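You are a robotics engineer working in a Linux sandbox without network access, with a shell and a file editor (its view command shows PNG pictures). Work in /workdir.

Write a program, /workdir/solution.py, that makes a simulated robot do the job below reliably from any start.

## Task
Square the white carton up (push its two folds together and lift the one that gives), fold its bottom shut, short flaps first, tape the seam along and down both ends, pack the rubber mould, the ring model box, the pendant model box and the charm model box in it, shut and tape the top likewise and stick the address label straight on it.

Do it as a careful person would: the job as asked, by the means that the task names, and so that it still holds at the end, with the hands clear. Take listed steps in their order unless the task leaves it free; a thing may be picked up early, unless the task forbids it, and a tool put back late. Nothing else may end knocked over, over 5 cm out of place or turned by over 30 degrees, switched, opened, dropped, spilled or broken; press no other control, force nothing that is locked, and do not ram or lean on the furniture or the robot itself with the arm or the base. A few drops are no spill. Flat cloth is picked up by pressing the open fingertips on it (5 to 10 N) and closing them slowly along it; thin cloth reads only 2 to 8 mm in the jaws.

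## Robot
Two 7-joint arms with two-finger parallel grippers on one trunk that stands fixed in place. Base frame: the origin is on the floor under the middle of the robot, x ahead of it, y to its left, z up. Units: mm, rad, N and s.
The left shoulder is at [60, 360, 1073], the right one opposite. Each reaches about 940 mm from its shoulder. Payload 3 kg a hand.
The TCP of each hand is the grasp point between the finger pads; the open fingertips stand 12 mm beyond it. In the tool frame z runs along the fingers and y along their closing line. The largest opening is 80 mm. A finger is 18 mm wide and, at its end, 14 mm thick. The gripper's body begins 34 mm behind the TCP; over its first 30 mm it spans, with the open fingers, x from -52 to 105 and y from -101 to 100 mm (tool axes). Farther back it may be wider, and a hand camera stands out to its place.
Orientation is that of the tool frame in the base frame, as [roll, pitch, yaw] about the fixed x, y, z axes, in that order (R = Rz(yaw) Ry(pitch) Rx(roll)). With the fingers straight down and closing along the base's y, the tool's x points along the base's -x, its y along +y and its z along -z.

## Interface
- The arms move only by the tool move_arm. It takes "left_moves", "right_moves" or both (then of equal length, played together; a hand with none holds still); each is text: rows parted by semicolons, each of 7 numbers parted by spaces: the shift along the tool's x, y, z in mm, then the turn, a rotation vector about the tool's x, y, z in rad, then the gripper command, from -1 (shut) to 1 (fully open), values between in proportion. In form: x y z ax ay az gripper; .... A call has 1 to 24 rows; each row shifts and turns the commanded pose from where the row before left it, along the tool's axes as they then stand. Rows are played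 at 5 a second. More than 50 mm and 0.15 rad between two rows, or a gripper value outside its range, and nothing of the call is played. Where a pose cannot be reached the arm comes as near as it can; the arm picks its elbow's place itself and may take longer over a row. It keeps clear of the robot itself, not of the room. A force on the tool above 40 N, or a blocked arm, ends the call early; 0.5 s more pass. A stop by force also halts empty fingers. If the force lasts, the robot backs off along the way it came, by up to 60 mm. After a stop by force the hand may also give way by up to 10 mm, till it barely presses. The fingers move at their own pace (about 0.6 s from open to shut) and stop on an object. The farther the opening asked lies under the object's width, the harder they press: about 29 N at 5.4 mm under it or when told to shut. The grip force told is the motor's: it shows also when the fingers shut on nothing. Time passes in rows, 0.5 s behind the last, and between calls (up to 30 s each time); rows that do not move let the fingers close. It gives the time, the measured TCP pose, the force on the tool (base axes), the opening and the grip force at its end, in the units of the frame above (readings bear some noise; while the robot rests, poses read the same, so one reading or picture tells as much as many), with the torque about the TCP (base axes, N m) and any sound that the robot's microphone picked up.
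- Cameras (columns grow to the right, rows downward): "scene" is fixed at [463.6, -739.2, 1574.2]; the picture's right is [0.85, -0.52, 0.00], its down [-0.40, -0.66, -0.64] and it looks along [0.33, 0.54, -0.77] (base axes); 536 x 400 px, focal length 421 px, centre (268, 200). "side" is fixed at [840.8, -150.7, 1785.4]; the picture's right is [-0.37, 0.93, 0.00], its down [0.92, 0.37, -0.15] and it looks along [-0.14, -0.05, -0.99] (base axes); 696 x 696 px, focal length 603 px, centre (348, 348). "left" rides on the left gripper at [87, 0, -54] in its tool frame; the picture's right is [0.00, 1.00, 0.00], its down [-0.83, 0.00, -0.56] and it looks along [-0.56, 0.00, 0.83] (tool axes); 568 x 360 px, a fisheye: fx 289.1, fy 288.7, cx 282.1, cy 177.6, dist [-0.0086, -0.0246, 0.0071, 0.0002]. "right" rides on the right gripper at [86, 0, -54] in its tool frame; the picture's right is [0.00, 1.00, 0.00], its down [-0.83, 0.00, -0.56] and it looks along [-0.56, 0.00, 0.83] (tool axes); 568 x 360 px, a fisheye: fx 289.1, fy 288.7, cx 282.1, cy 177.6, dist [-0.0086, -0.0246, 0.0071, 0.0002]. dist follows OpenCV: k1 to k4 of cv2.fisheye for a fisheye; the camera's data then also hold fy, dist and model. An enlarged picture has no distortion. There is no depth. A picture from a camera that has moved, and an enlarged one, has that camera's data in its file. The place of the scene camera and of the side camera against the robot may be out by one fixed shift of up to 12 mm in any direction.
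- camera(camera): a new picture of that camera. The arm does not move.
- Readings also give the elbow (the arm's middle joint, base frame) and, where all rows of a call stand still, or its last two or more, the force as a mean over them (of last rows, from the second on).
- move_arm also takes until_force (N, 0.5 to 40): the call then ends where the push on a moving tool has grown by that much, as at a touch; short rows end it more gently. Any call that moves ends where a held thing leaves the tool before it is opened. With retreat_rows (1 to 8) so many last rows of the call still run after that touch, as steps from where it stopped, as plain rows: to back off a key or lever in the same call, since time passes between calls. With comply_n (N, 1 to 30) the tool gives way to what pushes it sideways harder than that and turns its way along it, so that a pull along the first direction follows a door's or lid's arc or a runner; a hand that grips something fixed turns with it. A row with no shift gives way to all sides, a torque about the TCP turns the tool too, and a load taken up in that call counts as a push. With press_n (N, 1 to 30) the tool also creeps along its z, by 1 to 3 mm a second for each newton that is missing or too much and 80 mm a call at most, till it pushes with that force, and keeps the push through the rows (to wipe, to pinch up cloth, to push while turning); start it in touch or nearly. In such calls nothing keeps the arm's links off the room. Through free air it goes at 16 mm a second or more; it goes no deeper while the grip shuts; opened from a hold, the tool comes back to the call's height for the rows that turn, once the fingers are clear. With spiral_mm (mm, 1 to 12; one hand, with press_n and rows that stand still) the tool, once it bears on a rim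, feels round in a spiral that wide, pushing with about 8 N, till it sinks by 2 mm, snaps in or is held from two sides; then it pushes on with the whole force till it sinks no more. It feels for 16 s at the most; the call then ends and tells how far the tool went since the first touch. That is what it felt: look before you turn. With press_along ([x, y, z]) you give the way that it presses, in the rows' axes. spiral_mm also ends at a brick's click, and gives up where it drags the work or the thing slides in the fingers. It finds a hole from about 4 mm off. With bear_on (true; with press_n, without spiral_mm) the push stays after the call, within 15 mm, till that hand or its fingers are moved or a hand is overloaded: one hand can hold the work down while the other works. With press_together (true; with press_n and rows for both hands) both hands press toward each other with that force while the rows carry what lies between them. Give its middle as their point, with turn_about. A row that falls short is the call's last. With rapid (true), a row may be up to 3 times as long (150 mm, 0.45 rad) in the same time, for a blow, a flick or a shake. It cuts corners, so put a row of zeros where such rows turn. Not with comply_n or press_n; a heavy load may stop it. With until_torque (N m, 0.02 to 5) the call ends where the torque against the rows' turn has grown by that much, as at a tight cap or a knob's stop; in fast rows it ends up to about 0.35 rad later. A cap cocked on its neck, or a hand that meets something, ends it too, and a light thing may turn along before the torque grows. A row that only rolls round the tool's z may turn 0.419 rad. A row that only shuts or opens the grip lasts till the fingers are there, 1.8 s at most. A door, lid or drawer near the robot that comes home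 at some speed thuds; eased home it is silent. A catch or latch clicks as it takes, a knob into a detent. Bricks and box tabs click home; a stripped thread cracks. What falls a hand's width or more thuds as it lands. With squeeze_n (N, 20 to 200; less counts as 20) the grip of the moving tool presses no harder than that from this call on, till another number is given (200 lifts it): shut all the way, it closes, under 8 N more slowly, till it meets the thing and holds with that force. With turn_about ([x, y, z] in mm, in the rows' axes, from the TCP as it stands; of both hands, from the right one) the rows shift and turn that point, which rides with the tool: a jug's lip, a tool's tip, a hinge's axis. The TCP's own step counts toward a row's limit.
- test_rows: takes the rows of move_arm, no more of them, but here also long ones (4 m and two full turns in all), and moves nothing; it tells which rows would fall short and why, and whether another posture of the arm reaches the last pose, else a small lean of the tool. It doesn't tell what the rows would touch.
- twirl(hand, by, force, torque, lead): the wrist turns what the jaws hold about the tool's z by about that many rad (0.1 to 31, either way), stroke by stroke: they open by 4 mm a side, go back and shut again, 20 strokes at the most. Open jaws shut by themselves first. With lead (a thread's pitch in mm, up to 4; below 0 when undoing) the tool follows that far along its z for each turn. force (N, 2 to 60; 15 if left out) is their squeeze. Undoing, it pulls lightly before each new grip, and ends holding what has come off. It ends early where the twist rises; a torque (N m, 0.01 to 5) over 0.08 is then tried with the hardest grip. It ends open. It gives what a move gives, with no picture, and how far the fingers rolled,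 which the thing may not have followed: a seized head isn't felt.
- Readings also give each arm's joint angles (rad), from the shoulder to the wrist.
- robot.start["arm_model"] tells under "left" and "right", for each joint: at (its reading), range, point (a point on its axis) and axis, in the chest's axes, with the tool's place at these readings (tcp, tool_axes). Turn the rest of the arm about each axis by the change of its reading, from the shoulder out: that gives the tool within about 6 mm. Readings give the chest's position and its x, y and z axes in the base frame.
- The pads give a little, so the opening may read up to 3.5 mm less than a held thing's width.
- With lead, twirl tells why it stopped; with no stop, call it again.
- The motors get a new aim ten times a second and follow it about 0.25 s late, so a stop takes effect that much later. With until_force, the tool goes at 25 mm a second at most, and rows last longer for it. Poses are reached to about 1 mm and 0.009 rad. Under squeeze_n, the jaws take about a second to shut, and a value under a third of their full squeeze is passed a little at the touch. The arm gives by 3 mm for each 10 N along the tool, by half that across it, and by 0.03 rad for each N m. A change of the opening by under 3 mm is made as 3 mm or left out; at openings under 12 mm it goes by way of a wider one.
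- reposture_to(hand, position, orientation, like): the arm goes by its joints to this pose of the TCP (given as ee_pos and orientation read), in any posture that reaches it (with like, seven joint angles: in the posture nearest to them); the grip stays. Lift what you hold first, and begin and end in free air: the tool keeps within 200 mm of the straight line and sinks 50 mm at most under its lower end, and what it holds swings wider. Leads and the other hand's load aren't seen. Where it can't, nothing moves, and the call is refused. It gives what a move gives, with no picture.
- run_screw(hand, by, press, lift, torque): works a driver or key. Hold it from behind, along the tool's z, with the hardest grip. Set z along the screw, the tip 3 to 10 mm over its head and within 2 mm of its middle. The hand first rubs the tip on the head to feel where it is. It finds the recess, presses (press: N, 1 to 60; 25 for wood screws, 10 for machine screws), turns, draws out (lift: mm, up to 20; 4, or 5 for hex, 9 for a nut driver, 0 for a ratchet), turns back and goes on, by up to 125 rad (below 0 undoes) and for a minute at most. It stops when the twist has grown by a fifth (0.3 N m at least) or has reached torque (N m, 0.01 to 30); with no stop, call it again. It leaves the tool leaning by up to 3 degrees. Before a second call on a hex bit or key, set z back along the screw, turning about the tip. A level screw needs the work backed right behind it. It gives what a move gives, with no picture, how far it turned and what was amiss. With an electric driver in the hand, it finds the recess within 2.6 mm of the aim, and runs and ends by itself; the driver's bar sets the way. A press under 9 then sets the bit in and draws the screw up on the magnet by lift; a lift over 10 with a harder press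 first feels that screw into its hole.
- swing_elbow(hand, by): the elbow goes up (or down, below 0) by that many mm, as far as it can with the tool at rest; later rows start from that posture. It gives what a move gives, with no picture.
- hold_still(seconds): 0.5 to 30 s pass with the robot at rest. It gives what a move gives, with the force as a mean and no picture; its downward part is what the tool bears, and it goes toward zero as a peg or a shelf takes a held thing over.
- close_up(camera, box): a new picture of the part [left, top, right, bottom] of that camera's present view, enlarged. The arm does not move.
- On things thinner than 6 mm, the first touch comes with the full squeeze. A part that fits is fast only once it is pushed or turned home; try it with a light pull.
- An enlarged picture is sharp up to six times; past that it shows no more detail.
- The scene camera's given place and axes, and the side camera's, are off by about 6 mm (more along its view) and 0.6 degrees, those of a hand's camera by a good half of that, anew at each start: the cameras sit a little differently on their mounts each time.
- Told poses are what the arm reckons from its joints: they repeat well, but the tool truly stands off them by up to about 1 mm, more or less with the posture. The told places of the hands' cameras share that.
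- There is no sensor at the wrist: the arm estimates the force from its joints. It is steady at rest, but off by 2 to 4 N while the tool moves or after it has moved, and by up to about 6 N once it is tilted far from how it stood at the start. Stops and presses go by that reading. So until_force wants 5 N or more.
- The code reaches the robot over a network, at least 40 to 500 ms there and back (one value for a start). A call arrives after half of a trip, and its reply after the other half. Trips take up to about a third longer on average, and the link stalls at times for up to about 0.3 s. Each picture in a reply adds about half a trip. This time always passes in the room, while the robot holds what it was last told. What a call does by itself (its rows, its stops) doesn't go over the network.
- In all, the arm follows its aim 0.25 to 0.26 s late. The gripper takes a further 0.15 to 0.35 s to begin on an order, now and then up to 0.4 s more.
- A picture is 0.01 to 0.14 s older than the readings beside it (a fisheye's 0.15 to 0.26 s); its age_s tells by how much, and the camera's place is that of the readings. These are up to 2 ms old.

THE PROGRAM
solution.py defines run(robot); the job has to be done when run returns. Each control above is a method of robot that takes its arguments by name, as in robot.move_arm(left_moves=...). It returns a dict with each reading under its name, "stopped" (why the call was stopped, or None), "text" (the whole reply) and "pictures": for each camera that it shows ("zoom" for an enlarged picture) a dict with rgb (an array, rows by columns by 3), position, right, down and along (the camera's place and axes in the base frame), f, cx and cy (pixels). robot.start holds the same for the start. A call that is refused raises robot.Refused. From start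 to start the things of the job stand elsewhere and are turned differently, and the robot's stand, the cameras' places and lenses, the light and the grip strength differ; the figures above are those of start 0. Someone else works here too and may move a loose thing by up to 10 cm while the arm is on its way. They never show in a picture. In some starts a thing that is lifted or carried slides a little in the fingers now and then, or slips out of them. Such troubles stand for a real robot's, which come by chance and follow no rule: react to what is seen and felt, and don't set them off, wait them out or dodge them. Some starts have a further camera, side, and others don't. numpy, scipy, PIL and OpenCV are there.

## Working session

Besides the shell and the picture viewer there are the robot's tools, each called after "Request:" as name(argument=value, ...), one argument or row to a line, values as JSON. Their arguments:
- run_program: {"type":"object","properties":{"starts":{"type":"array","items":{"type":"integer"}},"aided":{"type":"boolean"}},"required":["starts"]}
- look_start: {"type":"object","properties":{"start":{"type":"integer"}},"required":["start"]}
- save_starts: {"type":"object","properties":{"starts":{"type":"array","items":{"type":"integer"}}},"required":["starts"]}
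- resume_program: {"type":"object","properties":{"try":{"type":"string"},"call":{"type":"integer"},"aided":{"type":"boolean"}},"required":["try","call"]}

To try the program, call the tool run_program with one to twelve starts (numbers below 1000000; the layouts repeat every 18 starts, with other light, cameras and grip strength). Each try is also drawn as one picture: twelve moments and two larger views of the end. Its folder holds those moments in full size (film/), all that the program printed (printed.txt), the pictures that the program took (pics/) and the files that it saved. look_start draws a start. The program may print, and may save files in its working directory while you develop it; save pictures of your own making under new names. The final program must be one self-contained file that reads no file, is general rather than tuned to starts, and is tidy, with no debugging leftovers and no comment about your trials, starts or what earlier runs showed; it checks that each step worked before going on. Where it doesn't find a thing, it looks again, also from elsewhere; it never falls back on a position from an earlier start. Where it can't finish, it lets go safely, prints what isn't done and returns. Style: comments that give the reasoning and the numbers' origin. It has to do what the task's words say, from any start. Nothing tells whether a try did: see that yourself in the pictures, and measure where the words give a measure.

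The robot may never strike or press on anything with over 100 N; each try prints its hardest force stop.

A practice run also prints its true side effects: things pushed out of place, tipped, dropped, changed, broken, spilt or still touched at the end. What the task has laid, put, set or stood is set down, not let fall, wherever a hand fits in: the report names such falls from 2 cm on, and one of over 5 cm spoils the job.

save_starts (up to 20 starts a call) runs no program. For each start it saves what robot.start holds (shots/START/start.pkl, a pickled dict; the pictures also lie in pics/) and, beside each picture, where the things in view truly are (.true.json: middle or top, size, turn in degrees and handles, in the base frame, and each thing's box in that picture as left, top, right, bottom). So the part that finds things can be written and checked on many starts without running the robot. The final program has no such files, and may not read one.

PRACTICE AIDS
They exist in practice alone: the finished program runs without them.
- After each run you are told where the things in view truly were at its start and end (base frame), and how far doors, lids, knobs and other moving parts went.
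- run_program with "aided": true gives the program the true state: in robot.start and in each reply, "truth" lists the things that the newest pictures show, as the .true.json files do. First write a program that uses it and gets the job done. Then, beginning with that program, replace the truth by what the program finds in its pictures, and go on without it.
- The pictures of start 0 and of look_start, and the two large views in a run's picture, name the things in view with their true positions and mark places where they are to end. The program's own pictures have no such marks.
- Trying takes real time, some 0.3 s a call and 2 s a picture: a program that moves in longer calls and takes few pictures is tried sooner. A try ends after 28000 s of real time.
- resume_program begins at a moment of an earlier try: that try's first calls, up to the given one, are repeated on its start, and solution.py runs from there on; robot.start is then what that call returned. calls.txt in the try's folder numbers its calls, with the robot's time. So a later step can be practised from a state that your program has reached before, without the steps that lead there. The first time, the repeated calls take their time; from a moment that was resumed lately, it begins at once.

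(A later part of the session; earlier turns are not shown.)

View /workdir/tmp/m.png

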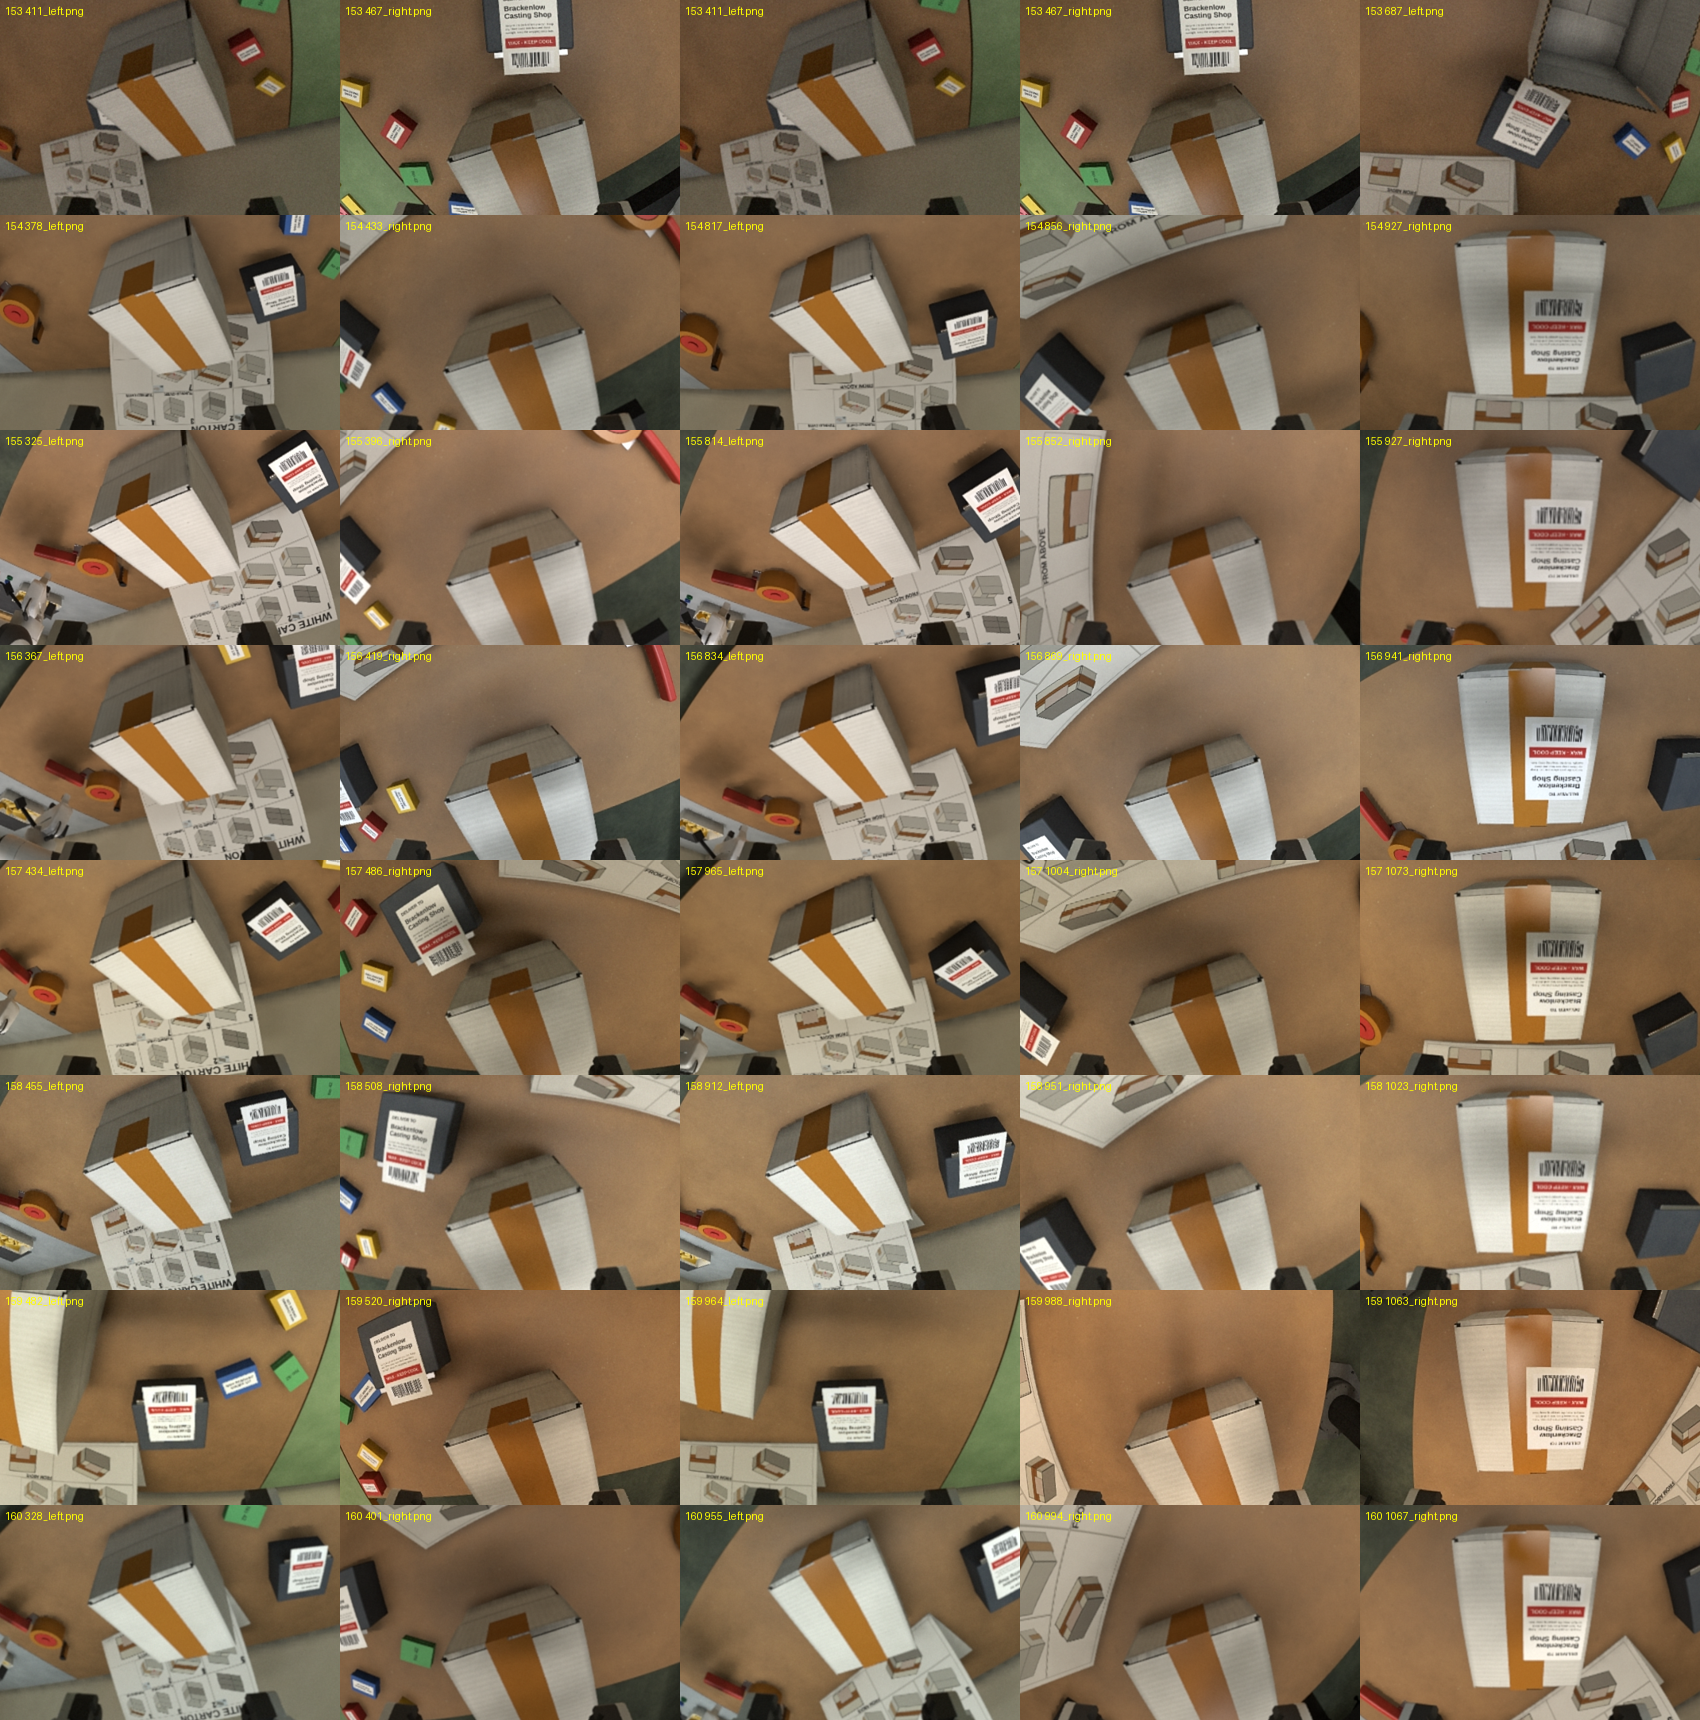

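```bash
cd /workdir && cat src/g_job.py | sed -n 1,360p
```

```text
# ---------------------------------------------------------------- the job

def close(a, b, mm, degrees):
    return max(a.gap(b) / (mm, np.radians(degrees))) < 1


def check(worked, complaint):
    if not worked:
        raise Trouble(complaint)


class Job:
    """The steps of the job. Each begins from what it sees, so it can be tried again after trouble."""

    def __init__(self, robot):
        self.rig = Rig(robot)
        self.eyes = Eyes(self.rig)
        self.planner = Planner(self.rig, self.eyes)
        self.work = self.site = None    # what the carton was last placed for, and where
        self.held = {}                  # for a laden hand, the thing's name and the grasp on it
        self.homeless = []              # the goods for which there is no other place just now
        self.jammed = False             # whether a short flap would not pass the long ones
        self.strips = 0                 # how many ends are taped
        self.home = None                # where the gun belongs, once it has slipped from the hand
        self.used = []                  # the goods once packed, the feeder once empty
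        self.steps = [("find the things", self.eyes.survey),
                      ("square the carton up", self.erect),
                      ("stand the carton bottom up", self.stand_up),
                      ("fold the bottom shut", self.fold),
                      ("tape the bottom", lambda: self.tape(1, FLIPPING)),
                      ("turn the carton over", self.turn_over),
                      *[("pack the " + name, lambda name=name: self.pack(name)) for name in GOODS],
                      ("fold the top shut", self.fold),
                      ("tape the top", lambda: self.tape(2, ADDRESSING)),
                      ("stick the label on", self.address),
                      ("put the tape gun back", self.retrieve_gun)]

    @property
    def carton(self):
        return self.eyes.places["carton"]

    def loose(self):
        return [name for name in GOODS if name not in self.used]

    # ------------------------------------------------------------ keeping track

    def review(self):
        """Looks at all the things again, as they may have been moved or have slipped from a hand."""
        eyes = self.eyes
        for name in THINGS:
            if name in self.loose() and name not in self.rig.room and eyes.sees_packed(name):
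                self.used.append(name)
            if name not in self.used:
                hand = "right" if name in ("carton", "gun") else "left"
                self.rig.park(OTHER[hand])
                # What the carton hides just now is sought again when its turn comes.
                with suppress(*[Trouble] * (name != "carton")):
                    eyes.find(name, hand, [])
                    if name in GOODS and name in eyes.lifted:
                        eyes.find_face(name, hand)

    def confirm(self, pictures):
        """Measures the carton afresh; the work planned only holds if it is about where it was."""
        expected = self.carton
        seen = self.eyes.recognise("carton", pictures)
        check(seen and close(expected, seen, 25, 8), "the carton is not as expected")
        return pictures

    def take_stand(self, paths, opening):
        """Brings hands to the starts of their paths on the carton, the nearer one first."""
        for hand in sorted(paths, key=lambda hand: norm(self.rig.aim[hand].p - self.carton.p)):
            self.rig.grip(hand, opening)
            self.rig.travel(hand, self.carton @ sparse(paths[hand]))

    def hover(self, hand, name, grasps, onward=lambda grasp: []):
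        """Brings a hand over the best of some grasps() on a thing; gives it in the thing's frame.

        Things may be moved while the arm is on its way, so the hand stops short, where its
        camera sees the whole thing, and seeks it again.
        """
        self.rig.park(OTHER[hand])
        for _ in range(4):
            place = self.eyes.places[name]
            paths = [place @ [before(grasp), grasp] + onward(grasp) for grasp in grasps()]
            check(paths, "there is no room to grasp the %s" % name)
            grasp = place.inverse() @ self.rig.travel(hand, *paths)[1]
            seen = self.eyes.recognise(name, [self.eyes.shoot(hand)])
            if seen and close(place, seen, 10, 8):
                self.rig.go(hand, [seen @ grasp + z * Z for z in (80, 35)], step=20)
                return grasp
            if not seen:
                self.eyes.find(name, hand, [])
        raise Trouble("the %s does not stay in one place" % name)

    def withdraw(self):
        """Takes both hands off the work, and sets down what they still hold."""
        rig, eyes, self.site = self.rig, self.eyes, None
        rig.note(rig.robot.hold_still(seconds=2))       # jaws that have lost their load need that to shut
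        for hand in HANDS:
            if hand in self.held and rig.opening(hand) < 10:
                if self.held.pop(hand)[0] == "gun":
                    self.home = self.home or eyes.places["gun"]
                rig.load[hand] = None
            if rig.load[hand] is None:
                rig.grip(hand, max(rig.jaws[hand], 40))
        low = [hand for hand in HANDS if eyes.top and rig.aim[hand].p[2] < eyes.top + 240]
        if low:
            # Level hands may have the carton between them, so they draw back before they rise.
            clear = {hand: rig.aim[hand].back(20 * (rig.aim[hand].R[2, 2] > -0.3)) for hand in low}
            rig.move({hand: [pose, pose + (eyes.top + 250 - pose.p[2]) * Z] for hand, pose in clear.items()}, step=10)
        for hand, (name, grasp) in list(self.held.items()):
            rig.park(OTHER[hand])
            self.put(hand, name, grasp, [eyes.places[name]])

    # ------------------------------------------------------------ moving things about

    def bring(self, *works):
        """Slides the carton to a place that suits some work, and clears the goods from there."""
        placed = self.site and self.work in works and close(self.carton, self.site, 25, 8)
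        if self.site and not placed:
            self.review()
        shape = self.carton.inverse() @ self.rig.room["carton"]
        stuck = [name for name in self.loose() if name in self.homeless or not self.grasps("left", name)]
        if not placed:
            self.work, self.site = self.planner.site(self.carton, shape, works, stuck)
        work = self.work

        def easy():
            return self.planner.ease([self.carton], shape, work, np.ones(1), 0.12)

        site = self.carton if placed and easy() else self.site
        needed = carried(site.p, site.R, np.vstack([filled(shape), work.balls])) + (0, 0, 0, work.berth - 4)
        for _ in range(10):
            way = self.planner.slide(self.carton, site, shape, stuck)
            swept = np.vstack([needed, *carried(*stacked(way), filled(shape))])
            for name in self.loose():
                if name not in stuck and clearance(swept, self.rig.room[name]) < 4:
                    self.set_aside(name, swept)
            if close(self.carton, site, 4, 2) or close(self.carton, site, 8, 4) and easy():
                self.homeless = []
                return
            self.drag(way)
        raise Trouble("the carton does not follow the hand")

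    def drag(self, way):
        """Slides the carton by an upright flap, or else by bearing on it."""
        rig, eyes = self.rig, self.eyes
        pinch = eyes.skew and pinching(eyes.upper)
        grasps = pinch or (dragging(LID)[1::2] if eyes.skew else dragging(12))      # a pad on each long flap
        rig.grip("right", 40 if pinch else 80)
        grasp = self.hover("right", "carton", lambda: grasps, lambda grasp: [pose @ grasp for pose in way])
        rig.go("right", self.carton @ grasp + 4 * Z, step=15)
        if pinch:
            rig.grip("right", 0, squeeze_n=200)
            rig.shift("right", 3 * Z)
        else:
            # A carton that stands on its flaps has them bent under by the drag of 10 N.
            rig.bear("right", 6 if eyes.lower is OPEN else 10)
        grasp = self.carton.inverse() @ rig.aim["right"]
        path = subdivide([[pose @ grasp for pose in way]], 12, 0.05 if pinch else 0.02)[0][1:]
        if not pinch:
            # Two pads slip if they twist a carton on the spot; one that slides in circles turns freely.
            path = [pose + 10 * turn(Z, 45 * i) @ X for i, pose in enumerate(path)] + path[-1:]
        rig.go("right", path)
        rig.grip("right", 40 if pinch else 80)
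        rig.shift("right", 130 * Z)
        eyes.place("carton", way[-1])
        eyes.find("carton", "right", [eyes.shoot("right")])

    def access(self, hand, poses, *ignored):
        """The room (mm, up to 15) that an open hand has on its way to each of some grasps."""
        rig, paths = self.rig, [[before(pose), pose + 70 * Z, pose + 35 * Z, pose] for pose in poses]
        room = clearance(carried(*stacked(sum(paths, [])), OPEN_HAND), rig.obstacles("bench", *ignored))
        ease = rig.arms[hand].postures(paths, rig.obstacles(), 16)[1]
        return np.minimum(room.reshape(-1, 4).min(1), 100 * ease - 8).clip(None, 15)

    def grasps(self, hand, name, least=0):
        """The ways in which a hand can take one of the goods, best first; it is the right that packs.

        The hand's balls are some 6 mm too big, so at need the room may be as little as least.
        """
        size = self.eyes.things[name].size
        ways = holds(size, hand == "right")
        room = self.access(hand, self.eyes.places[name] @ ways, name).clip(None, 8)
        if on_edge(size) and room[:2].max() > 0:        # the two that can lay it flat
            ways, room = ways[:2], room[:2]
        order = np.argsort(np.linspace(0, 6, len(ways)) - room)[:12]
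        return [ways[i] for i in order if room[i] > np.clip(room.max() - 2, least, 0)]

    def pick(self, hand, name, grasps, opening, squeeze):
        """Lifts a thing by one of some grasps(); gives the hand's pose in the thing's frame."""
        rig, eyes = self.rig, self.eyes
        for _ in range(4):
            rig.grip(hand, opening)
            grasp = self.hover(hand, name, grasps)
            size = eyes.things[name].size
            if not rig.go(hand, eyes.places[name] @ grasp, until_force=7):
                eyes.lifted.add(name)
                rig.grip(hand, 0, squeeze_n=squeeze)
                if abs(rig.opening(hand) - size @ np.abs(grasp.R[:, 1]).round()) < 7:
                    if name in GOODS and on_edge(size) and grasp.R[2, 0] < -0.5:
                        eyes.things[name], grasp = GOODS[name], laid_flat(size, grasp)
                    self.held[hand], rig.load[hand] = (name, grasp), filled(grasp.inverse() @ eyes.things[name].bulk)
                    del rig.room[name]
                    rig.shift(hand, 130 * Z, step=25)
                    return grasp
                rig.grip(hand, opening)
            rig.shift(hand, 130 * Z)
        raise Trouble("the %s could not be picked up" % name)

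    def let_go(self, hand):
        self.rig.grip(hand, min(self.rig.opening(hand) + 14, 80))
        self.rig.load[hand] = None
        self.eyes.lifted.discard(self.held.pop(hand)[0])

    def put(self, hand, name, grasp, places):
        """Stands the held thing at the best of some places on the bench."""
        rig = self.rig
        pose = rig.travel(hand, *[[place @ grasp + z * Z for z in (110, 0)] for place in places])[1]
        rig.go(hand, pose + 40 * Z, step=25)
        rig.touch(hand, -55 * Z, 5)
        self.let_go(hand)
        self.eyes.place(name, pose @ grasp.inverse())
        rig.shift(hand, 60 * Z)
        rig.jaws[hand] = 80
        rig.go(hand, before(pose))
        self.eyes.find(name, hand, [self.eyes.shoot(hand)])

    def set_aside(self, name, swept, hand_over=False):
        """Moves one of the goods out of the way of some balls, and before it any that hem it in.

        To hand it over, it goes where the right hand can take it for packing, or the left one lay it flat first.
        """
        eyes, place = self.eyes, self.eyes.places[name]
        for other in self.loose():
            beside = 0 < norm(eyes.places[other].p - place.p) < 150
            if beside and not self.grasps("left", name) and self.grasps("left", other):
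                self.set_aside(other, [*swept, vec(*place.p, 90)])
        grasp = self.pick("left", name, lambda: self.grasps("left", name, -6), 80, 20)
        near = vec(450, 0 if hand_over else 300, 0)
        # The last margin is just more than half the diagonal of the largest of the goods.
        places = [Pose(p, turn(Z, yaw) @ place.R) for margin, stride in ((80, 3), (58, 3), (46, 2))
                  for p in eyes.free_spots(near, margin, swept)[:20 * stride:stride]
                  for yaw in (0, -45, 45, -90, 90)]
        room = self.access("left", [place @ grasp for place in places]) if places else vec(-9)
        if room.max() < 0:
            self.homeless.append(name)
            raise Trouble("the bench has no room for the %s" % name)
        if hand_over:
            size = eyes.things[name].size
            taker = "left" if on_edge(size) else "right"
            taken = sum([place @ holds(size, taker == "right")[:2] for place in places], [])
            room = np.minimum(room, self.access(taker, taken).reshape(-1, 2).max(1))
        self.put("left", name, grasp, [places[i] for i in np.flatnonzero(room > room.max() - 2)[:8]])

    # ------------------------------------------------------------ setting the carton up

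    def erect(self):
        if not self.eyes.skew:
            self.bring(ERECTING)
            self.square()
            self.lock()
        self.eyes.find("carton", "left", self.look_into_mouth())
        check(abs(self.eyes.skew - 90) < 15, "the carton does not stay square")

    def look_into_mouth(self):
        return [self.eyes.look("left", self.carton.p, self.carton.yaw + 55, 380, 45)]

    def square(self):
        """Pushes the two folds together and lifts the right one; ends with that hand holding the carton square."""
        rig, eyes = self.rig, self.eyes
        self.take_stand({hand: [beside_fold(hand, 110)] + [squaring(hand, a) for a in OPENING] for hand in HANDS}, 50)
        self.confirm([eyes.shoot(hand) for hand in HANDS])
        flat = self.carton
        rig.move({hand: flat @ [beside_fold(hand, 30), beside_fold(hand, 5)] for hand in HANDS}, step=20)
        # The left fold is only 7 mm high, so that hand feels for the bench.
        low = (rig.touch("left", -15 * Z).p - (flat @ beside_fold("left", -3)).p) * Z
        rig.move({"left": [flat @ beside_fold("left", 0) + low, flat @ squaring("left", 0) + low],
                  "right": flat @ [beside_fold("right", 0), squaring("right", 0) + 5 * X]}, step=5)
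        # Where the right hand feels the carton against the left tells its length to the millimetre.
        slack = {"left": low, "right": rig.touch("right", flat.R @ X * -15).p - (flat @ squaring("right", 0)).p}
        rig.move({hand: [flat @ squaring(hand, a) + slack[hand] for a in OPENING] for hand in HANDS}, step=4)
        rig.bear("right", 25, rig.aim["right"].R[:, 2], 40)
        eyes.lower, eyes.upper, eyes.skew = OPEN, OPEN, 90
        lying = eyes.place("carton", flat @ LYING)
        rig.go("left", [rig.aim["left"] + lying.R @ by for by in (vec(-15, 0, 0), vec(-40, 20, 0))], step=8)
        rig.shift("left", 180 * Z)

    def lock(self):
        """Folds one short flap in, which keeps the walls from springing back; it only fits a square carton."""
        rig, eyes = self.rig, self.eyes
        for _ in range(6):
            pictures = self.look_into_mouth()
            if not eyes.recognise("carton", pictures):
                pictures = [eyes.look("left", self.carton.p, self.carton.yaw + 20, 420, 35)]
                check(eyes.recognise("carton", pictures), "the carton did not open")
            if eyes.flap(2, pictures) > 35:
                break
            if abs(eyes.skew - 90) > 1.5:
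                rig.shift("right", -WIDTH * cos(eyes.skew) * self.carton.R[:, 0], step=3)
                continue
            rig.grip("left", 0)
            path = rig.travel("left", self.carton @ locking())
            rig.go("left", path[1], step=25)
            rig.go("left", path[2:], step=6)
            rig.go("left", path[::-1], step=25)
            eyes.expect(2, 52)
        rig.go("right", [rig.aim["right"] + self.carton.R @ by for by in (vec(6, 10, 0), vec(40, 40, 0))], step=5)
        rig.shift("right", 100 * Z)

    def roll(self, axis, angle, shape, grasp):
        """Turns the carton between both hands; gives the pose in which that leaves it."""
        rig, carton = self.rig, self.carton
        axis = carton.R @ axis
        approach, carry, retreat = ({hand: rolling(hand, carton, axis, angle, shape, grasp)[k] for hand in HANDS}
                                    for k in range(3))
        self.take_stand({hand: carton.inverse() @ (approach[hand] + carry[hand] + retreat[hand]) for hand in HANDS}, 40)
        check(not rig.move({hand: approach[hand][:2] for hand in HANDS}, until_force=12),
              "a hand met something beside the carton")
        idle = (rig.force("left") - rig.force("right")) @ axis
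        rig.move({hand: approach[hand][2:] for hand in HANDS}, step=4)
        check((rig.force("left") - rig.force("right")) @ axis > idle + 4, "the carton is not between the hands")
        rig.move(carry, step=15, angle=0.1)
        rig.move(retreat, step=10, angle=0.1)
        return rolled(carton, axis, angle, shape)

    def look_over(self):
        eyes = self.eyes
        eyes.find("carton", "left", [eyes.look(hand, self.carton.p, -SIDE[hand] * 50) for hand in HANDS])

    def stand_up(self):
        if self.carton.R[2, 2] < 0.5:
            self.eyes.place("carton", self.roll(*STANDING_UP))
        self.look_over()

    def turn_over(self):
        eyes = self.eyes
        if eyes.lower is OPEN:
            self.bring(FLIPPING)
            carton = self.roll(*TURNING_OVER)
            eyes.lower, eyes.upper, eyes.skew = SHUT, OPEN, 90
            eyes.place("carton", carton @ Pose(0 * Z, turn(Y, 180)))
        self.look_over()

    # ------------------------------------------------------------ shutting and taping an end

    def fold(self):
        rig, eyes = self.rig, self.eyes
        self.bring(*SEALING)
        if eyes.upper[1] < FOLDED:
            self.crease()
            rig.grip("right", 80)
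            gap = FLAP * (sin(eyes.upper[2]) - sin(eyes.upper[0])) / 2
            rig.go("right", self.carton @ holding_short_flaps(gap), step=12)
            self.fold_long_flap("left", 1)
        self.stand_by_flaps(1)
        if eyes.upper[3] < FOLDED:
            self.fold_long_flap("right", 3)
        self.stand_by_flaps(3)
```

```bash
cd /workdir && cat src/g_job.py | sed -n 360,705p
```

```text
    def crease(self):
        """Overbends the short flaps; each springs back by half, far enough in for one hand to hold both."""
        rig, eyes = self.rig, self.eyes
        for _ in range(7):
            self.take_stand({"left": sum(folding("left"), []),
                             "right": holding_short_flaps() + creasing(1) + creasing(-1)}, 70)
            pictures = self.confirm([eyes.shoot(hand) for hand in HANDS])
            angle, k = min((eyes.flap(k, pictures), k) for k in (0, 2))
            if angle > 49:
                return
            # The short flaps pass the long ones by 2 mm, which a lean of 1.6 degrees uses up.
            if self.jammed or eyes.upper[1::2].max() > 1.6:
                self.spread()
                continue
            path = self.carton @ creasing(1 - k, angle)
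            rig.grip("right", 0)
            rig.go("right", path[:2])
            self.jammed = rig.go("right", path[2:-1], step=6, until_force=28)
            check(not self.jammed, "a short flap is caught on a long one")
            rig.go("right", [path[-1], self.carton @ holding_short_flaps()[0]])
            eyes.expect(k, 58)
        raise Trouble("the short flaps do not stay in")

    def spread(self):
        """Bends both long flaps outward at once, so that each hand holds the carton against the other."""
        self.take_stand({hand: spreading(hand) for hand in HANDS}, 70)
        self.rig.move({hand: self.carton @ (spreading(hand) + spreading(hand)[::-1]) for hand in HANDS}, step=8)
        self.eyes.expect([1, 3], -6)
        self.jammed = False

    def fold_long_flap(self, hand, k):
        """Folds a long flap flat. It springs back by half, which still keeps the short flaps down."""
        rig = self.rig
        approach, first, second, back = self.carton @ list(folding(hand, self.eyes.upper[k]))
        rig.go(hand, approach[1:-1], step=25)
        rig.go(hand, approach[-1:] + first, step=5)
        if hand == "left":
            rig.shift("right", 130 * Z, step=15)
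            rig.shift("right", self.carton.R @ vec(0, -100, 40))
        rig.go(hand, second, step=8)
        rig.go(hand, back)
        self.eyes.expect([0, 2, k], (87, 87, 45))

    def stand_by_flaps(self, k):
        self.take_stand({hand: sum(folding(hand), []) for hand in HANDS}, 70)
        pictures = self.confirm([self.eyes.shoot(hand) for hand in HANDS])
        check(self.eyes.flap(k, pictures) > FOLDED, "a long flap does not stay in")

    def tape(self, strips, next_work):
        rig, eyes = self.rig, self.eyes
        if self.strips < 2:     # once both ends are taped, the gun can wait till the label is on
            self.retrieve_gun()
        if self.strips < strips:
            self.bring(*SEALING)
            self.pick("right", "gun", lambda: [HANDLE], 60, 200)
            rig.travel("right", self.carton @ sparse(sum(taping(self.work.onward), [])),
                       beside=self.carton @ holding_long_flaps())
            self.confirm([eyes.look("left", self.carton.p + 60 * Z, self.carton.yaw - 50, 400, 55)])
            self.draw_tape()
            self.strips += 1
            self.put("right", "gun", HANDLE, [eyes.places["gun"]])
        self.check_tape(-1, eyes.look("left", self.carton.p, self.carton.yaw - 25, 380, 50))
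        # A hand only gets round to see the far wall once the carton is nearer.
        self.bring(next_work)
        rig.park("left")
        rig.travel("right", [self.carton @ PEERING])
        self.check_tape(1, eyes.shoot("right"))

    def retrieve_gun(self):
        """Takes a gun that has slipped back to its place; 20 mm and 10 degrees keep its middle within 40 mm."""
        if "gun" in self.eyes.lifted:
            self.right_gun()
        if self.home and not close(self.eyes.places["gun"], self.home, 20, 10):
            self.pick("right", "gun", lambda: [HANDLE], 60, 200)
            self.put("right", "gun", HANDLE, [self.home])
        self.home = None

    def right_gun(self):
        """A dropped gun may stand on edge or lie upside down.

        If it is too far off, hemmed in or propped against something, it is first drawn to a place
        with its roll 85 mm or more from the bench's edge.
        """
        rig, eyes = self.rig, self.eyes
        rig.park("left")
        rig.grip("right", 80)
        home = self.home or eyes.places["gun"]
        near = spot(max(eyes.front - 35, 470), max(home.p[1], -620), eyes.top, home.yaw)

        def rated(ways):
            ease = rig.arms["right"].postures(subdivide(ways, 25, 0.08), rig.obstacles(), 24)[1]
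            room = clearance(carried(*stacked([way[0] for way in ways]), HAND_BALLS), rig.obstacles("bench", "gun"))
            return np.minimum(100 * ease, room + 10)

        for _ in range(8):
            middle = eyes.places["gun"] @ vec(80, 0, 29)
            slant = np.interp(middle[0], [700, 1000], [15, 45])
            gun = eyes.find("gun", "right", [eyes.look("right", middle, yaw, 400, slant) for yaw in (-30, 30)])
            if norm(gun @ vec(80, 0, 29) - middle) > 100:       # too far aside to be seen well
                continue
            up, handle = gun.R[2, 2], gun @ HANDLE
            if up > 0.95 and rated([[handle]]).max() >= 10:
                with suppress(Trouble):
                    rig.travel("right", [before(handle), handle])
                    eyes.lifted.discard("gun")
                    return
            ways, opening, result = overturning(gun, near), 60, near
            if abs(up) < 0.3:
                ways, opening, result = tipping(gun, eyes.top), 80, gun
            if up > 0.3 or -0.95 < up < -0.3 or rated(ways).max() < 10:
                ways, opening, result = hauling(gun, near @ (50 * X)), 60, near
            rates = rated(ways)
            rig.grip("right", opening)
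            way = rig.travel("right", *[[way[0].back(70)] + way for way, rate in zip(ways, rates)
                                        if rate >= min(rates.max(), 10)])[1:]
            check(not rig.go("right", way[0], until_force=7), "the jaws do not get round the gun")
            rig.grip("right", 0, squeeze_n=20)
            with suppress(Trouble):     # the roller may slip out, but the gun has then come part of the way
                rig.go("right", way, step=6)
            eyes.place("gun", result + (rig.aim["right"].p - way[-1].p) * (1, 1, 0))
            rig.grip("right", 80)
            rig.go("right", rig.aim["right"].back(70), step=8)
        raise Trouble("the gun does not lie on its side")

    def check_tape(self, end, picture):
        self.confirm([picture])
        if not self.eyes.taped(end, picture):
            self.strips -= 1
            raise Trouble("the tape does not run along the seam and down both ends")

    def start_tape(self, stroke):
        """Rolls up the far wall; the tape has caught there once it is heard to unwind."""
        rig, outward, clear = self.rig, self.carton.R[:, 0], self.rig.aim["right"]
        rig.sounds.clear()
        for deeper in (0, 6, 12):
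            rig.go("right", [pose + -deeper * outward for pose in stroke], step=7)
            if rig.heard("rip"):
                return
            rig.go("right", [clear + 54 * Z, clear], step=7)
        raise Trouble("the tape does not catch on the carton")

    def roller_lag(self):
        """How far the carton holds the roller above where it was sent."""
        return ((self.rig.pose("right") @ GUN_GRIP.inverse()).p - (self.rig.aim["right"] @ GUN_GRIP.inverse()).p)[2]

    def press_roller(self):
        """Shifts the gun along its length till the roller bears on the lid with 10 N; gives that shift.

        The force reading errs by as much as the tape needs to stick. The arm's give tells it
        better, 0.45 mm for each newton.
        """
        rig, shift = self.rig, 0
        if self.roller_lag() > 9:       # it may be caught on the flaps' ends; a hop frees it
            rig.go("right", [rig.aim["right"] + 24 * Z, rig.aim["right"]], step=5)
        for _ in range(3):
            missing = np.clip(4.5 - self.roller_lag(), -4, 4)
            if abs(missing) < 1:
                break
            rig.shift("right", missing * rig.aim["right"].R @ GUN_GRIP.R[0], step=3)
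            shift += missing
        return shift

    def draw_tape(self):
        """One strip from the far wall to the near one, while the left hand holds the carton."""
        rig, eyes, carton, onward = self.rig, self.eyes, self.carton, self.work.onward
        ahead = carton.R[:, 0]
        slide = onward * ahead
        parts, steady = iter(carton @ taping(onward)), (carton + slide) @ steadying()
        deeper, inward = 0, 0

        def draw(path=None, step=7):
            rig.go("right", [pose + (inward - deeper * pose.R[:, 0]) for pose in path or next(parts)], step=step)

        # The pads land wide apart, as one that caught a flap's edge would drag the carton aside.
        self.take_stand({"left": helping_to_tape(onward)}, 80)
        _, over, down = carton @ holding_long_flaps()
        rig.go("left", [over, down + 15 * Z], step=12)
        rig.jaws["left"] = 70
        rig.go("left", down, step=4)
        draw(step=20)
        self.start_tape(next(parts))
        draw()
        deeper = self.press_roller()
        draw()
        if onward:
            # The left hand drags the carton; the roller eases off, to spare it the friction.
            lifted = {"left": rig.aim["left"] + -2 * Z, "right": rig.aim["right"] + 4 * Z}
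            rig.move({hand: [pose, pose + slide] for hand, pose in lifted.items()}, step=10)
            eyes.place("carton", carton + slide)
        rig.go("left", steady[:3], step=25)
        # The carton may have lagged by some mm, and the roller has to clear its corner. A greater
        # jump only means that, from so near and low, one edge has passed for another.
        eyes.expect(range(4), SHUT)
        eyes.recognise("carton", [eyes.shoot("left")])
        if not close(self.carton, carton + slide, 10, 4):
            eyes.skew = 90
            eyes.place("carton", carton + slide)
        inward = (self.carton.p - carton.p - slide) @ ahead * ahead
        # Unless it is held down, the carton may tip as the roller nears its end.
        rig.go("left", [pose + inward for pose in steady[3:]], step=20)
        rig.bear("left", 14)
        draw()
        inward -= 5 * ahead
        draw()
        start = rig.aim["right"].p - inward
        for _ in range(3):
            if self.roller_lag() > 5:
                rig.shift("right", -5 * ahead, step=5)
        with suppress(Trouble):     # a weak grip gives way at less, but at enough for the tape
            rig.bear("right", 9, ahead)
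        inward = rig.aim["right"].p - start
        draw()
        rig.sounds.clear()
        for pose in next(parts):
            if not rig.heard("snap"):
                draw([pose])
        draw(step=15)
        rig.go("left", steady[:1:-1], step=25)

    # ------------------------------------------------------------ packing

    def pack(self, name):
        """Makes two stacks by turns. In the task's order each thing ends 15 mm above the other
        stack, which the camera has to clear."""
        rig, eyes = self.rig, self.eyes
        if name in self.used:
            return
        count = list(GOODS).index(name)
        side = 1 - 2 * (count % 2)
        height, doubt = sum(thing.size[2] for thing in list(GOODS.values())[count::-2]), 14
        self.bring(FILLING)
        for _ in range(3):
            if self.grasps("right", name) and not on_edge(eyes.things[name].size):
                break
            self.set_aside(name, [], hand_over=True)
        # With something fallen in or on edge the stacks' heights are not known, and only the lid sets a limit.
        if any(each in eyes.lifted or on_edge(eyes.things[each].size) for each in [*self.used, name]):
            height, doubt = 0, SHORT_CREASE - DEEPEST - 6
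        self.pick("right", name, lambda: self.grasps("right", name), 80, 20)
        check(any(self.stow(side, height, doubt, aside) for aside in (0, -4, 4)), "the hand does not fit in")
        check(eyes.sees_packed(name), "the %s is not seen in the carton" % name)
        self.used.append(name)

    def stow(self, side, height, doubt, aside):
        """Lowers the held thing onto its stack and lets go; tells whether it got there."""
        rig, eyes = self.rig, self.eyes
        self.confirm([eyes.look("right", self.carton @ vec(0, 25 * side, 60), self.carton.yaw + 90 * side, 310, 10)])
        path = rig.travel("right", self.carton @ packing(side, height, aside))
        check(rig.opening("right") > 20, "one of the goods slipped from the hand")
        rig.go("right", path[1], step=25)
        if not rig.go("right", path[2:-1], step=5, until_force=12):
            rig.go("right", path[-1], step=5, until_force=8)
        arrived = rig.pose("right").p[2] < path[-1].p[2] + doubt
        if arrived:
            self.let_go("right")
        rig.go("right", [pose for pose in path[::-1] if pose.p[2] > rig.aim["right"].p[2]], step=15)
        return arrived

    # ------------------------------------------------------------ the label

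    def address(self):
        if "feeder" not in self.used:
            self.bring(ADDRESSING)
            self.take_label()
        if self.rig.load["left"] is not None:
            self.lay_label()
        self.smooth_label()

    def take_label(self):
        rig, eyes, way = self.rig, self.eyes, OFFERED @ peeling()
        rig.grip("left", 60)
        self.hover("left", "feeder", lambda: way[:1], lambda _: eyes.places["feeder"] @ way)
        feeder = eyes.places["feeder"]
        rig.go("left", feeder @ way[:2], step=10)
        rig.grip("left", 0, squeeze_n=200)
        rig.go("left", feeder @ way[2:], step=8)
        bare = shown([eyes.shoot("left")], feeder @ OFFERED @ brick(40, 40, 0), "dark")
        check(bare.mean() > 0.5, "the label stays on the feeder")
        rig.load["left"] = filled(boxes((-38, 38, -60, 0, 0, 100)))
        self.used.append("feeder")

    def lay_label(self):
        """The glue clings to a finger, so the right hand holds the label down while the left draws away."""
        rig, eyes = self.rig, self.eyes
        rig.travel("left", self.carton @ LABEL @ sparse(sum(labelling(), [])))
        rig.grip("right", 30)
        self.confirm([eyes.look("right", self.carton.p, self.carton.yaw + 110, 340, 40)])
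        label = self.carton @ LABEL
        lay, leave = label @ labelling()
        rig.go("left", lay, step=6)
        rig.go("right", rig.travel("right", label @ dabbing(40, 30), beside=leave)[1], step=20)
        rig.bear("right", 12)
        rig.grip("left", 10)
        rig.load["left"] = None
        rig.go("left", leave, step=1.5)
        rig.shift("left", label.R @ vec(-45, 0, 45))
        rig.shift("right", 60 * Z)

    def smooth_label(self):
        """Dabs the label down all over, as wiping would drag the carton; then checks it by its red band."""
        rig, label = self.rig, self.carton @ LABEL
        rig.park("left")
        rig.travel("right", label @ (dabbing(48) + dabbing(-48)))
        for x, opening in ((-4, 30), (-34, 30), (-50, 44), (26, 44), (42, 44)):
            down = label @ dabbing(x)[1]
            rig.jaws["right"] = opening
            rig.go("right", [down + 25 * Z, down], step=12)
            rig.bear("right", 12)
            rig.shift("right", 30 * Z)
        rig.jaws["right"] = 80
        rig.shift("right", 100 * Z)
        pictures = self.confirm([self.eyes.look("right", self.carton.p, label.yaw, 320, 25)])
        seen, share = locate(boxes((-20, -7, -33, 33, 0, 1)), self.carton @ LABEL, pictures, "red", 10)
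        check(share > 0.4 and close(seen, self.carton @ LABEL, 20, 5), "the label does not lie straight on the lid")

    # ------------------------------------------------------------ seeing it through

    def attempt(self, step):
        """Tries a step up to eight times, with a fresh look round after each trouble; tells if it worked."""
        for again in range(8):
            try:
                if again:
                    self.withdraw()
                if again and self.work:
                    self.review()
                step()
                return True
            except Exception as trouble:
                print("Trouble:", trouble)
        return False

    def leave_off(self):
        for action in (self.withdraw, lambda: self.rig.park("left"), lambda: self.rig.park("right")):
            try:
                action()
            except (Trouble, self.rig.robot.Refused) as trouble:
                print("Trouble:", trouble)


def run(robot):
    job = Job(robot)
    while job.steps and job.attempt(job.steps[0][1]):
        job.steps.pop(0)
    job.leave_off()
    print("Not done: " + "; ".join(name for name, _ in job.steps) if job.steps else "Done.")
```

```bash
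cd /workdir && sed -n 100,347p src/e_eyes.py
```

```text
        """A picture of a point, from as near that heading as the arm comes with ease."""
        views = []
        for aside in (0, -20, 20, -45, 45, -75, 75):
            for slant in (angle, angle - 15, angle + 10):
                ray = turn(Z, yaw + aside) @ vec(sin(slant), 0, -cos(slant))
                # The fingers hide the far side of the picture, so the camera aims beyond the point.
                views.append([viewpoint(target - distance * ray, yaw + aside, slant + 8)])
        self.rig.travel(hand, *views)
        return self.shoot(hand)

    def look_round(self, hand):
        """Pictures of that hand's half of the bench, from other places each time."""
        dx, dy, turned = ((0, 0, 0), (-30, 40, 10), (-30, -40, -10))[self.rounds[hand] % 3]
        self.rounds[hand] += 1
        self.rig.park(OTHER[hand])
        pictures = []
        for x, y, yaw, angle in SURVEY[hand]:
            self.rig.travel(hand, [viewpoint(vec(x + dx, y + dy, 1180), yaw + turned, angle)])
            pictures.append(self.shoot(hand))
        return pictures

    def survey(self):
        """Calibrates the cameras and finds the bench and all on it."""
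        rig = self.rig
        lowest = min(rig.pose(hand).p[2] for hand in HANDS)
        rig.room["bench"] = boxes((200, 2000, -1500, 1500, 0, min(lowest, 980) - 40))
        pictures = self.look_round("left") + self.look_round("right")
        details = shared_details(pictures, lowest - 270)
        self.mounts, points = calibrate(pictures, *details)
        for hand in HANDS:
            pixels = np.vstack([p.rgb[p.seen > 0.99] for p in pictures if p.hand == hand]).astype(float)
            self.bench_colour[hand] = np.median(pixels[pixels[:, 0] > 1.4 * pixels[:, 2]], axis=0)
        for picture in pictures:
            picture.pose = picture.told @ self.mounts[picture.hand]
            picture.sort_colours(self.bench_colour[picture.hand])
        # The lowest dense layer of details is the flat carton; each thing found then tells the height better.
        z = points[:, 2]
        self.top = z[np.mean(np.abs(z - z[:, None]) < 6, axis=1) > 0.08].min() - 5
        self.furnish(pictures, points, rise=8)
        seen = self.top - 1

        probes = [Pose(p, lean(X, 0)) for p in self.free_spots(vec(500, -400, 0), 50)]
        room = clearance(carried(*stacked(probes), OPEN_HAND), rig.obstacles("bench"))
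        rig.travel("right", *[[probes[i] + 50 * Z, probes[i]] for i in np.flatnonzero(room > 20)[:30]])
        self.top = rig.touch("right", -75 * Z).p[2] - TIP - 0.5
        rig.shift("right", 120 * Z)
        self.mounts, points = calibrate(pictures, *details, rise=self.top - seen)
        for picture in pictures:
            picture.pose = picture.told @ self.mounts[picture.hand]
        self.furnish(pictures, points)

    def furnish(self, pictures, points, rise=0):
        cells = plan(self.top, 2)
        bench = shown(pictures, cells, "bench") > 0.5
        self.front = cells[stretch(bench.sum(1), 0.3)[0], 0, 0]
        self.right, self.left = cells[0, stretch(bench.sum(0), 0.3), 1]
        # The benches on either side are not mapped; the arms keep above and off them.
        self.rig.room["bench"] = boxes((self.front, 2000, -1500, 1500, 0, self.top))
        self.rig.room["neighbours"] = boxes(*[
            (self.front + back, 2000, edge + side * aside, side * 1500, 0, self.top + height)
            for edge, side in ((self.left, 1), (self.right, -1))
            for back, aside, height in ((0, 30, 45), (300, 100, 280))])
        for name in THINGS:
            if not self.recognise(name, pictures, rise):
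                raise Trouble("the %s was not found" % name)
            if rise:
                self.top = np.median(list(self.heights.values()))
        self.find_leaflet(pictures, points)

    def find_leaflet(self, pictures, points):
        """Its print gives many details in one leaning plane; its outline then gives its ends."""
        points = points[(points[:, 1] < self.left) & (points[:, 1] > self.right) & (points[:, 0] > self.front)]
        points = points[distances(points, self.rig.obstacles("leaflet")) > 15]
        votes = []
        for yaw in range(-45, 46):
            local = spot(0, 0, self.top, yaw).inverse() @ points
            foot = local[:, 0] - local[:, 2] * sin(30) / cos(30)
            for x in foot[::len(foot) // 40 + 1]:
                along = local[np.abs(foot - x) < 4, 1]
                votes.append((len(along), x, np.percentile(along, [5, 95]).mean(), yaw))
        if votes:
            _, x, y, yaw = max(votes)
            guess = spot(0, 0, self.top, yaw) @ spot(x, y, 0)
            self.rig.room["leaflet"] = locate(LEAFLET, guess, pictures, "white", 40)[0] @ LEAFLET

    def recognise(self, name, pictures, rise=2):
        """Finds a thing in these pictures, where it was or else anywhere; gives its pose or None."""
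        if name == "carton" and self.skew:
            return self.measure_carton(pictures)
        if name == "gun" and name in self.lifted:
            return self.measure_fallen_gun(pictures)
        known = self.things[name]

        def guesses():
            if name in self.places:
                yield known, spot(*self.places[name].p[:2], self.top, self.places[name].yaw)
            for thing in RESTS[name] if name in self.lifted else [known]:
                for guess in self.candidates(name, thing, pictures):
                    yield thing, self.facing(name, guess, pictures)
                    if name in GOODS:
                        yield thing, guess @ spot(0, 0, 0, 70)

        def fits():
            for thing, guess in guesses():
                pose, share = thing.locate(guess, pictures, rise)
                # The label's red band is too narrow to tell its ends apart before the fit.
                yield (thing, self.facing(name, pose, pictures) if name == "feeder" else pose), share

        found = best_fit(fits(), 0.6)
        if found:
            self.things[name], place = found
            self.heights[name] = place.p[2]
            # The cameras' places are least sure along their view, so that is the way to the bench.
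            view = np.mean([unit(place.p - picture.pose.p) for picture in pictures], axis=0)
            return self.place(name, place + view * (self.top - place.p[2]) / view[2])

    def candidates(self, name, thing, pictures):
        """Where a thing may be, going by its colour. What has fallen may lie on or before the white things."""
        white = ["carton", "leaflet"] * (name in self.lifted)
        others = np.reshape(self.rig.obstacles(name, "bench", "neighbours", *white), (-1, 8, 3))
        return search(thing.shape, [picture.without(others) for picture in pictures], thing.colour, self.top,
                      self.rig.obstacles(name), ["bench", "dark"] + ["white"] * bool(white))

    def measure_fallen_gun(self, pictures):
        """The gun may lie any way up. Both handle and roll have to show; at 400 mm each has 2000 pixels or more."""
        guesses = [handle @ Pose(0 * Z, turn(Z, yaw) @ turn(X, roll)) @ Pose(-29 * Z)
                   for handle in self.candidates("gun", THINGS["gun"], pictures)
                   for yaw in (0, 180) for roll in (0, 90, 180, 270)]
        pose, votes, pixels = match(GUN_PARTS, guesses, pictures, self.top)
        handle, roll = votes[2], votes[[1, 3, 4]].sum()
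        if min(handle, roll) > 400 and handle + roll > 0.35 * pixels[1:].sum():
            on_side = pose.R[2, 2] > 0.95
            return self.place("gun", spot(*(pose @ (29 * Z))[:2], self.top, pose.yaw) if on_side else pose)

    def place(self, name, pose):
        opened = name == "carton" and self.skew
        bulk = carton_shape(self.lower, self.upper, self.skew) if opened else self.things[name].bulk
        self.places[name], self.rig.room[name] = pose, pose @ bulk
        return pose

    def measure_carton(self, pictures):
        """Fits the opened carton's pose, skew and upper flaps, from where it was or near there."""
        was = self.places["carton"]

        def pose(numbers):
            return Pose(was.p + vec(*numbers[:2], 0), turn(Z, numbers[2]) @ was.R)

        def model(numbers):
            return pose(numbers) @ carton_shape(self.lower, numbers[4:], numbers[3])

        def fits():
            spread = vec(14, 14, 4, 6, *np.where(self.upper == 90, 0, 14))
            shifts = np.mgrid[-90:91:45, -90:91:45, -24:25:24].reshape(3, -1).T
            for shift in shifts[np.argsort(norm(shifts / spread[:3]))[:35]]:
                numbers, share = fit(model, vec(*shift, self.skew, *self.upper), spread, pictures)
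                # One edge may pass for another, so a fit far from where it was has to be the better.
                yield numbers, share - 0.12 * (norm(numbers[:2]) > 25)

        numbers = best_fit(fits(), 0.65)
        if numbers is not None:
            self.skew, self.upper = numbers[3], numbers[4:]
            return self.place("carton", pose(numbers))

    def flap(self, k, pictures):
        """The angle of an upper flap. A fit only tries angles near the expected one; this tries all."""
        def support(angle):
            upper = np.where(np.arange(4) == k, angle, self.upper)
            shape = self.places["carton"] @ carton_shape(self.lower, upper, self.skew)
            return sum((picture.edges(shape, None, 2)[2].max(1) - 0.6).sum() for picture in pictures)

        # A flap in view adds about 50 at its true angle.
        best = max(range(-8, 91, 4), key=support)
        if support(best) > support(self.upper[k]) + 25:
            self.expect(k, best)
        return self.upper[k]

    def expect(self, flaps, angles):
        """Takes it that some upper flaps now stand at such angles."""
        self.upper = self.upper.copy()
        self.upper[flaps] = angles
        self.place("carton", self.places["carton"])

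    def taped(self, end, picture):
        """Whether tape runs along half the seam and some 45 mm down that end (1: far, -1: near).

        Tape has over three times as much red to its blue as the card beside it. On the lid the
        glare of a lamp may bleach half of it.
        """
        lid = np.linspace(vec(5 * end, 0, LID), vec(100 * end, 0, LID), 12)
        wall = np.linspace(vec(OUTER[0] * end, 0, LID - 10), vec(OUTER[0] * end, 0, LID - 48), 12)
        points = np.vstack([lid, wall]) + vec(0, -45, 45)[:, None, None] * Y
        warmth = sample(picture.shade, picture.project(self.places["carton"] @ points)) @ vec(0, 1, -1) / 1.5
        on_lid, on_wall = (warmth[0] - warmth[1:].mean(0)).reshape(2, -1)
        return np.mean(on_lid > 0.2) > 0.4 and np.mean(on_wall > 0.35) > 0.8

    def sees_packed(self, name):
        """Looks down into the open carton for one of the goods; a quarter of its top will do."""
        carton = self.places["carton"]
        self.rig.park("left")
        picture = self.look("right", carton.p, carton.yaw, 380, 5)
        inside = np.insert(np.dstack(np.mgrid[-100:101:2, -72:73:2]), 2, 0, axis=2)
        return 4 * shown([picture], carton @ inside, GOODS[name].colour).sum() > 650

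    @staticmethod
    def facing(name, guess, pictures):
        """Settles which way round an oblong lies."""
        def evidence(pose):
            if name == "gun":
                return shown(pictures, pose @ boxes((100, 145, 5, 45, 50, 58)), "red", "amber").mean()
            if name == "feeder":
                return shown(pictures, pose @ boxes((-17, -10, -28, 28, 74, 75)), "red").mean()
            return pose.R[:, 0] @ vec(0.3, -1, 0)

        return max(guess, guess @ spot(0, 0, 0, 180), key=evidence)

    def find(self, name, hand, pictures):
        """Like recognise, but looks again, and then from all round, if the thing isn't seen."""
        place = self.recognise(name, pictures) if pictures else None
        for yaw, angle in ((0, 25), (-90 * SIDE[hand], 15)):
            if not place and name in self.places:
                place = self.recognise(name, [self.look(hand, self.places[name].p, yaw, 420, angle)])
        for each in (hand, OTHER[hand]):
            place = place or self.recognise(name, self.look_round(each))
        if not place:
            raise Trouble("the %s was not found" % name)
        return place

    def find_face(self, name, hand):
        """On which face one of the goods has come to rest; from one side, two of them may look alike."""
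        place = self.places[name]
        pictures = [self.look(hand, place.p, yaw, 320, angle) for yaw, angle in ((0, 5), (-60, 35))]
        self.things[name], pose, _ = max(((thing, *thing.locate(place @ spot(0, 0, 0, yaw), pictures, 2))
                                          for thing in RESTS[name] for yaw in (0, 90)), key=lambda each: each[2])
        self.place(name, spot(*pose.p[:2], self.top, pose.yaw))
        self.lifted.discard(name)

    def free_spots(self, near, margin, swept=()):
        """Points well within the bench's edges with so much room round them, the nearest first."""
        points = plan(self.top, 16).reshape(-1, 3)
        x, y = points.T[:2]
        points = points[np.min([x - self.front, y - self.right, self.left - y], axis=0) > min(margin, 55)]
        room = distances(points, self.rig.obstacles("bench"))
        for ball in swept:
            if ball[2] - ball[3] < self.top + 50:
                room = np.minimum(room, norm(points[:, :2] - ball[:2]) - ball[3])
        return sorted(points[room > margin], key=lambda p: norm((p - near)[:2]))
```

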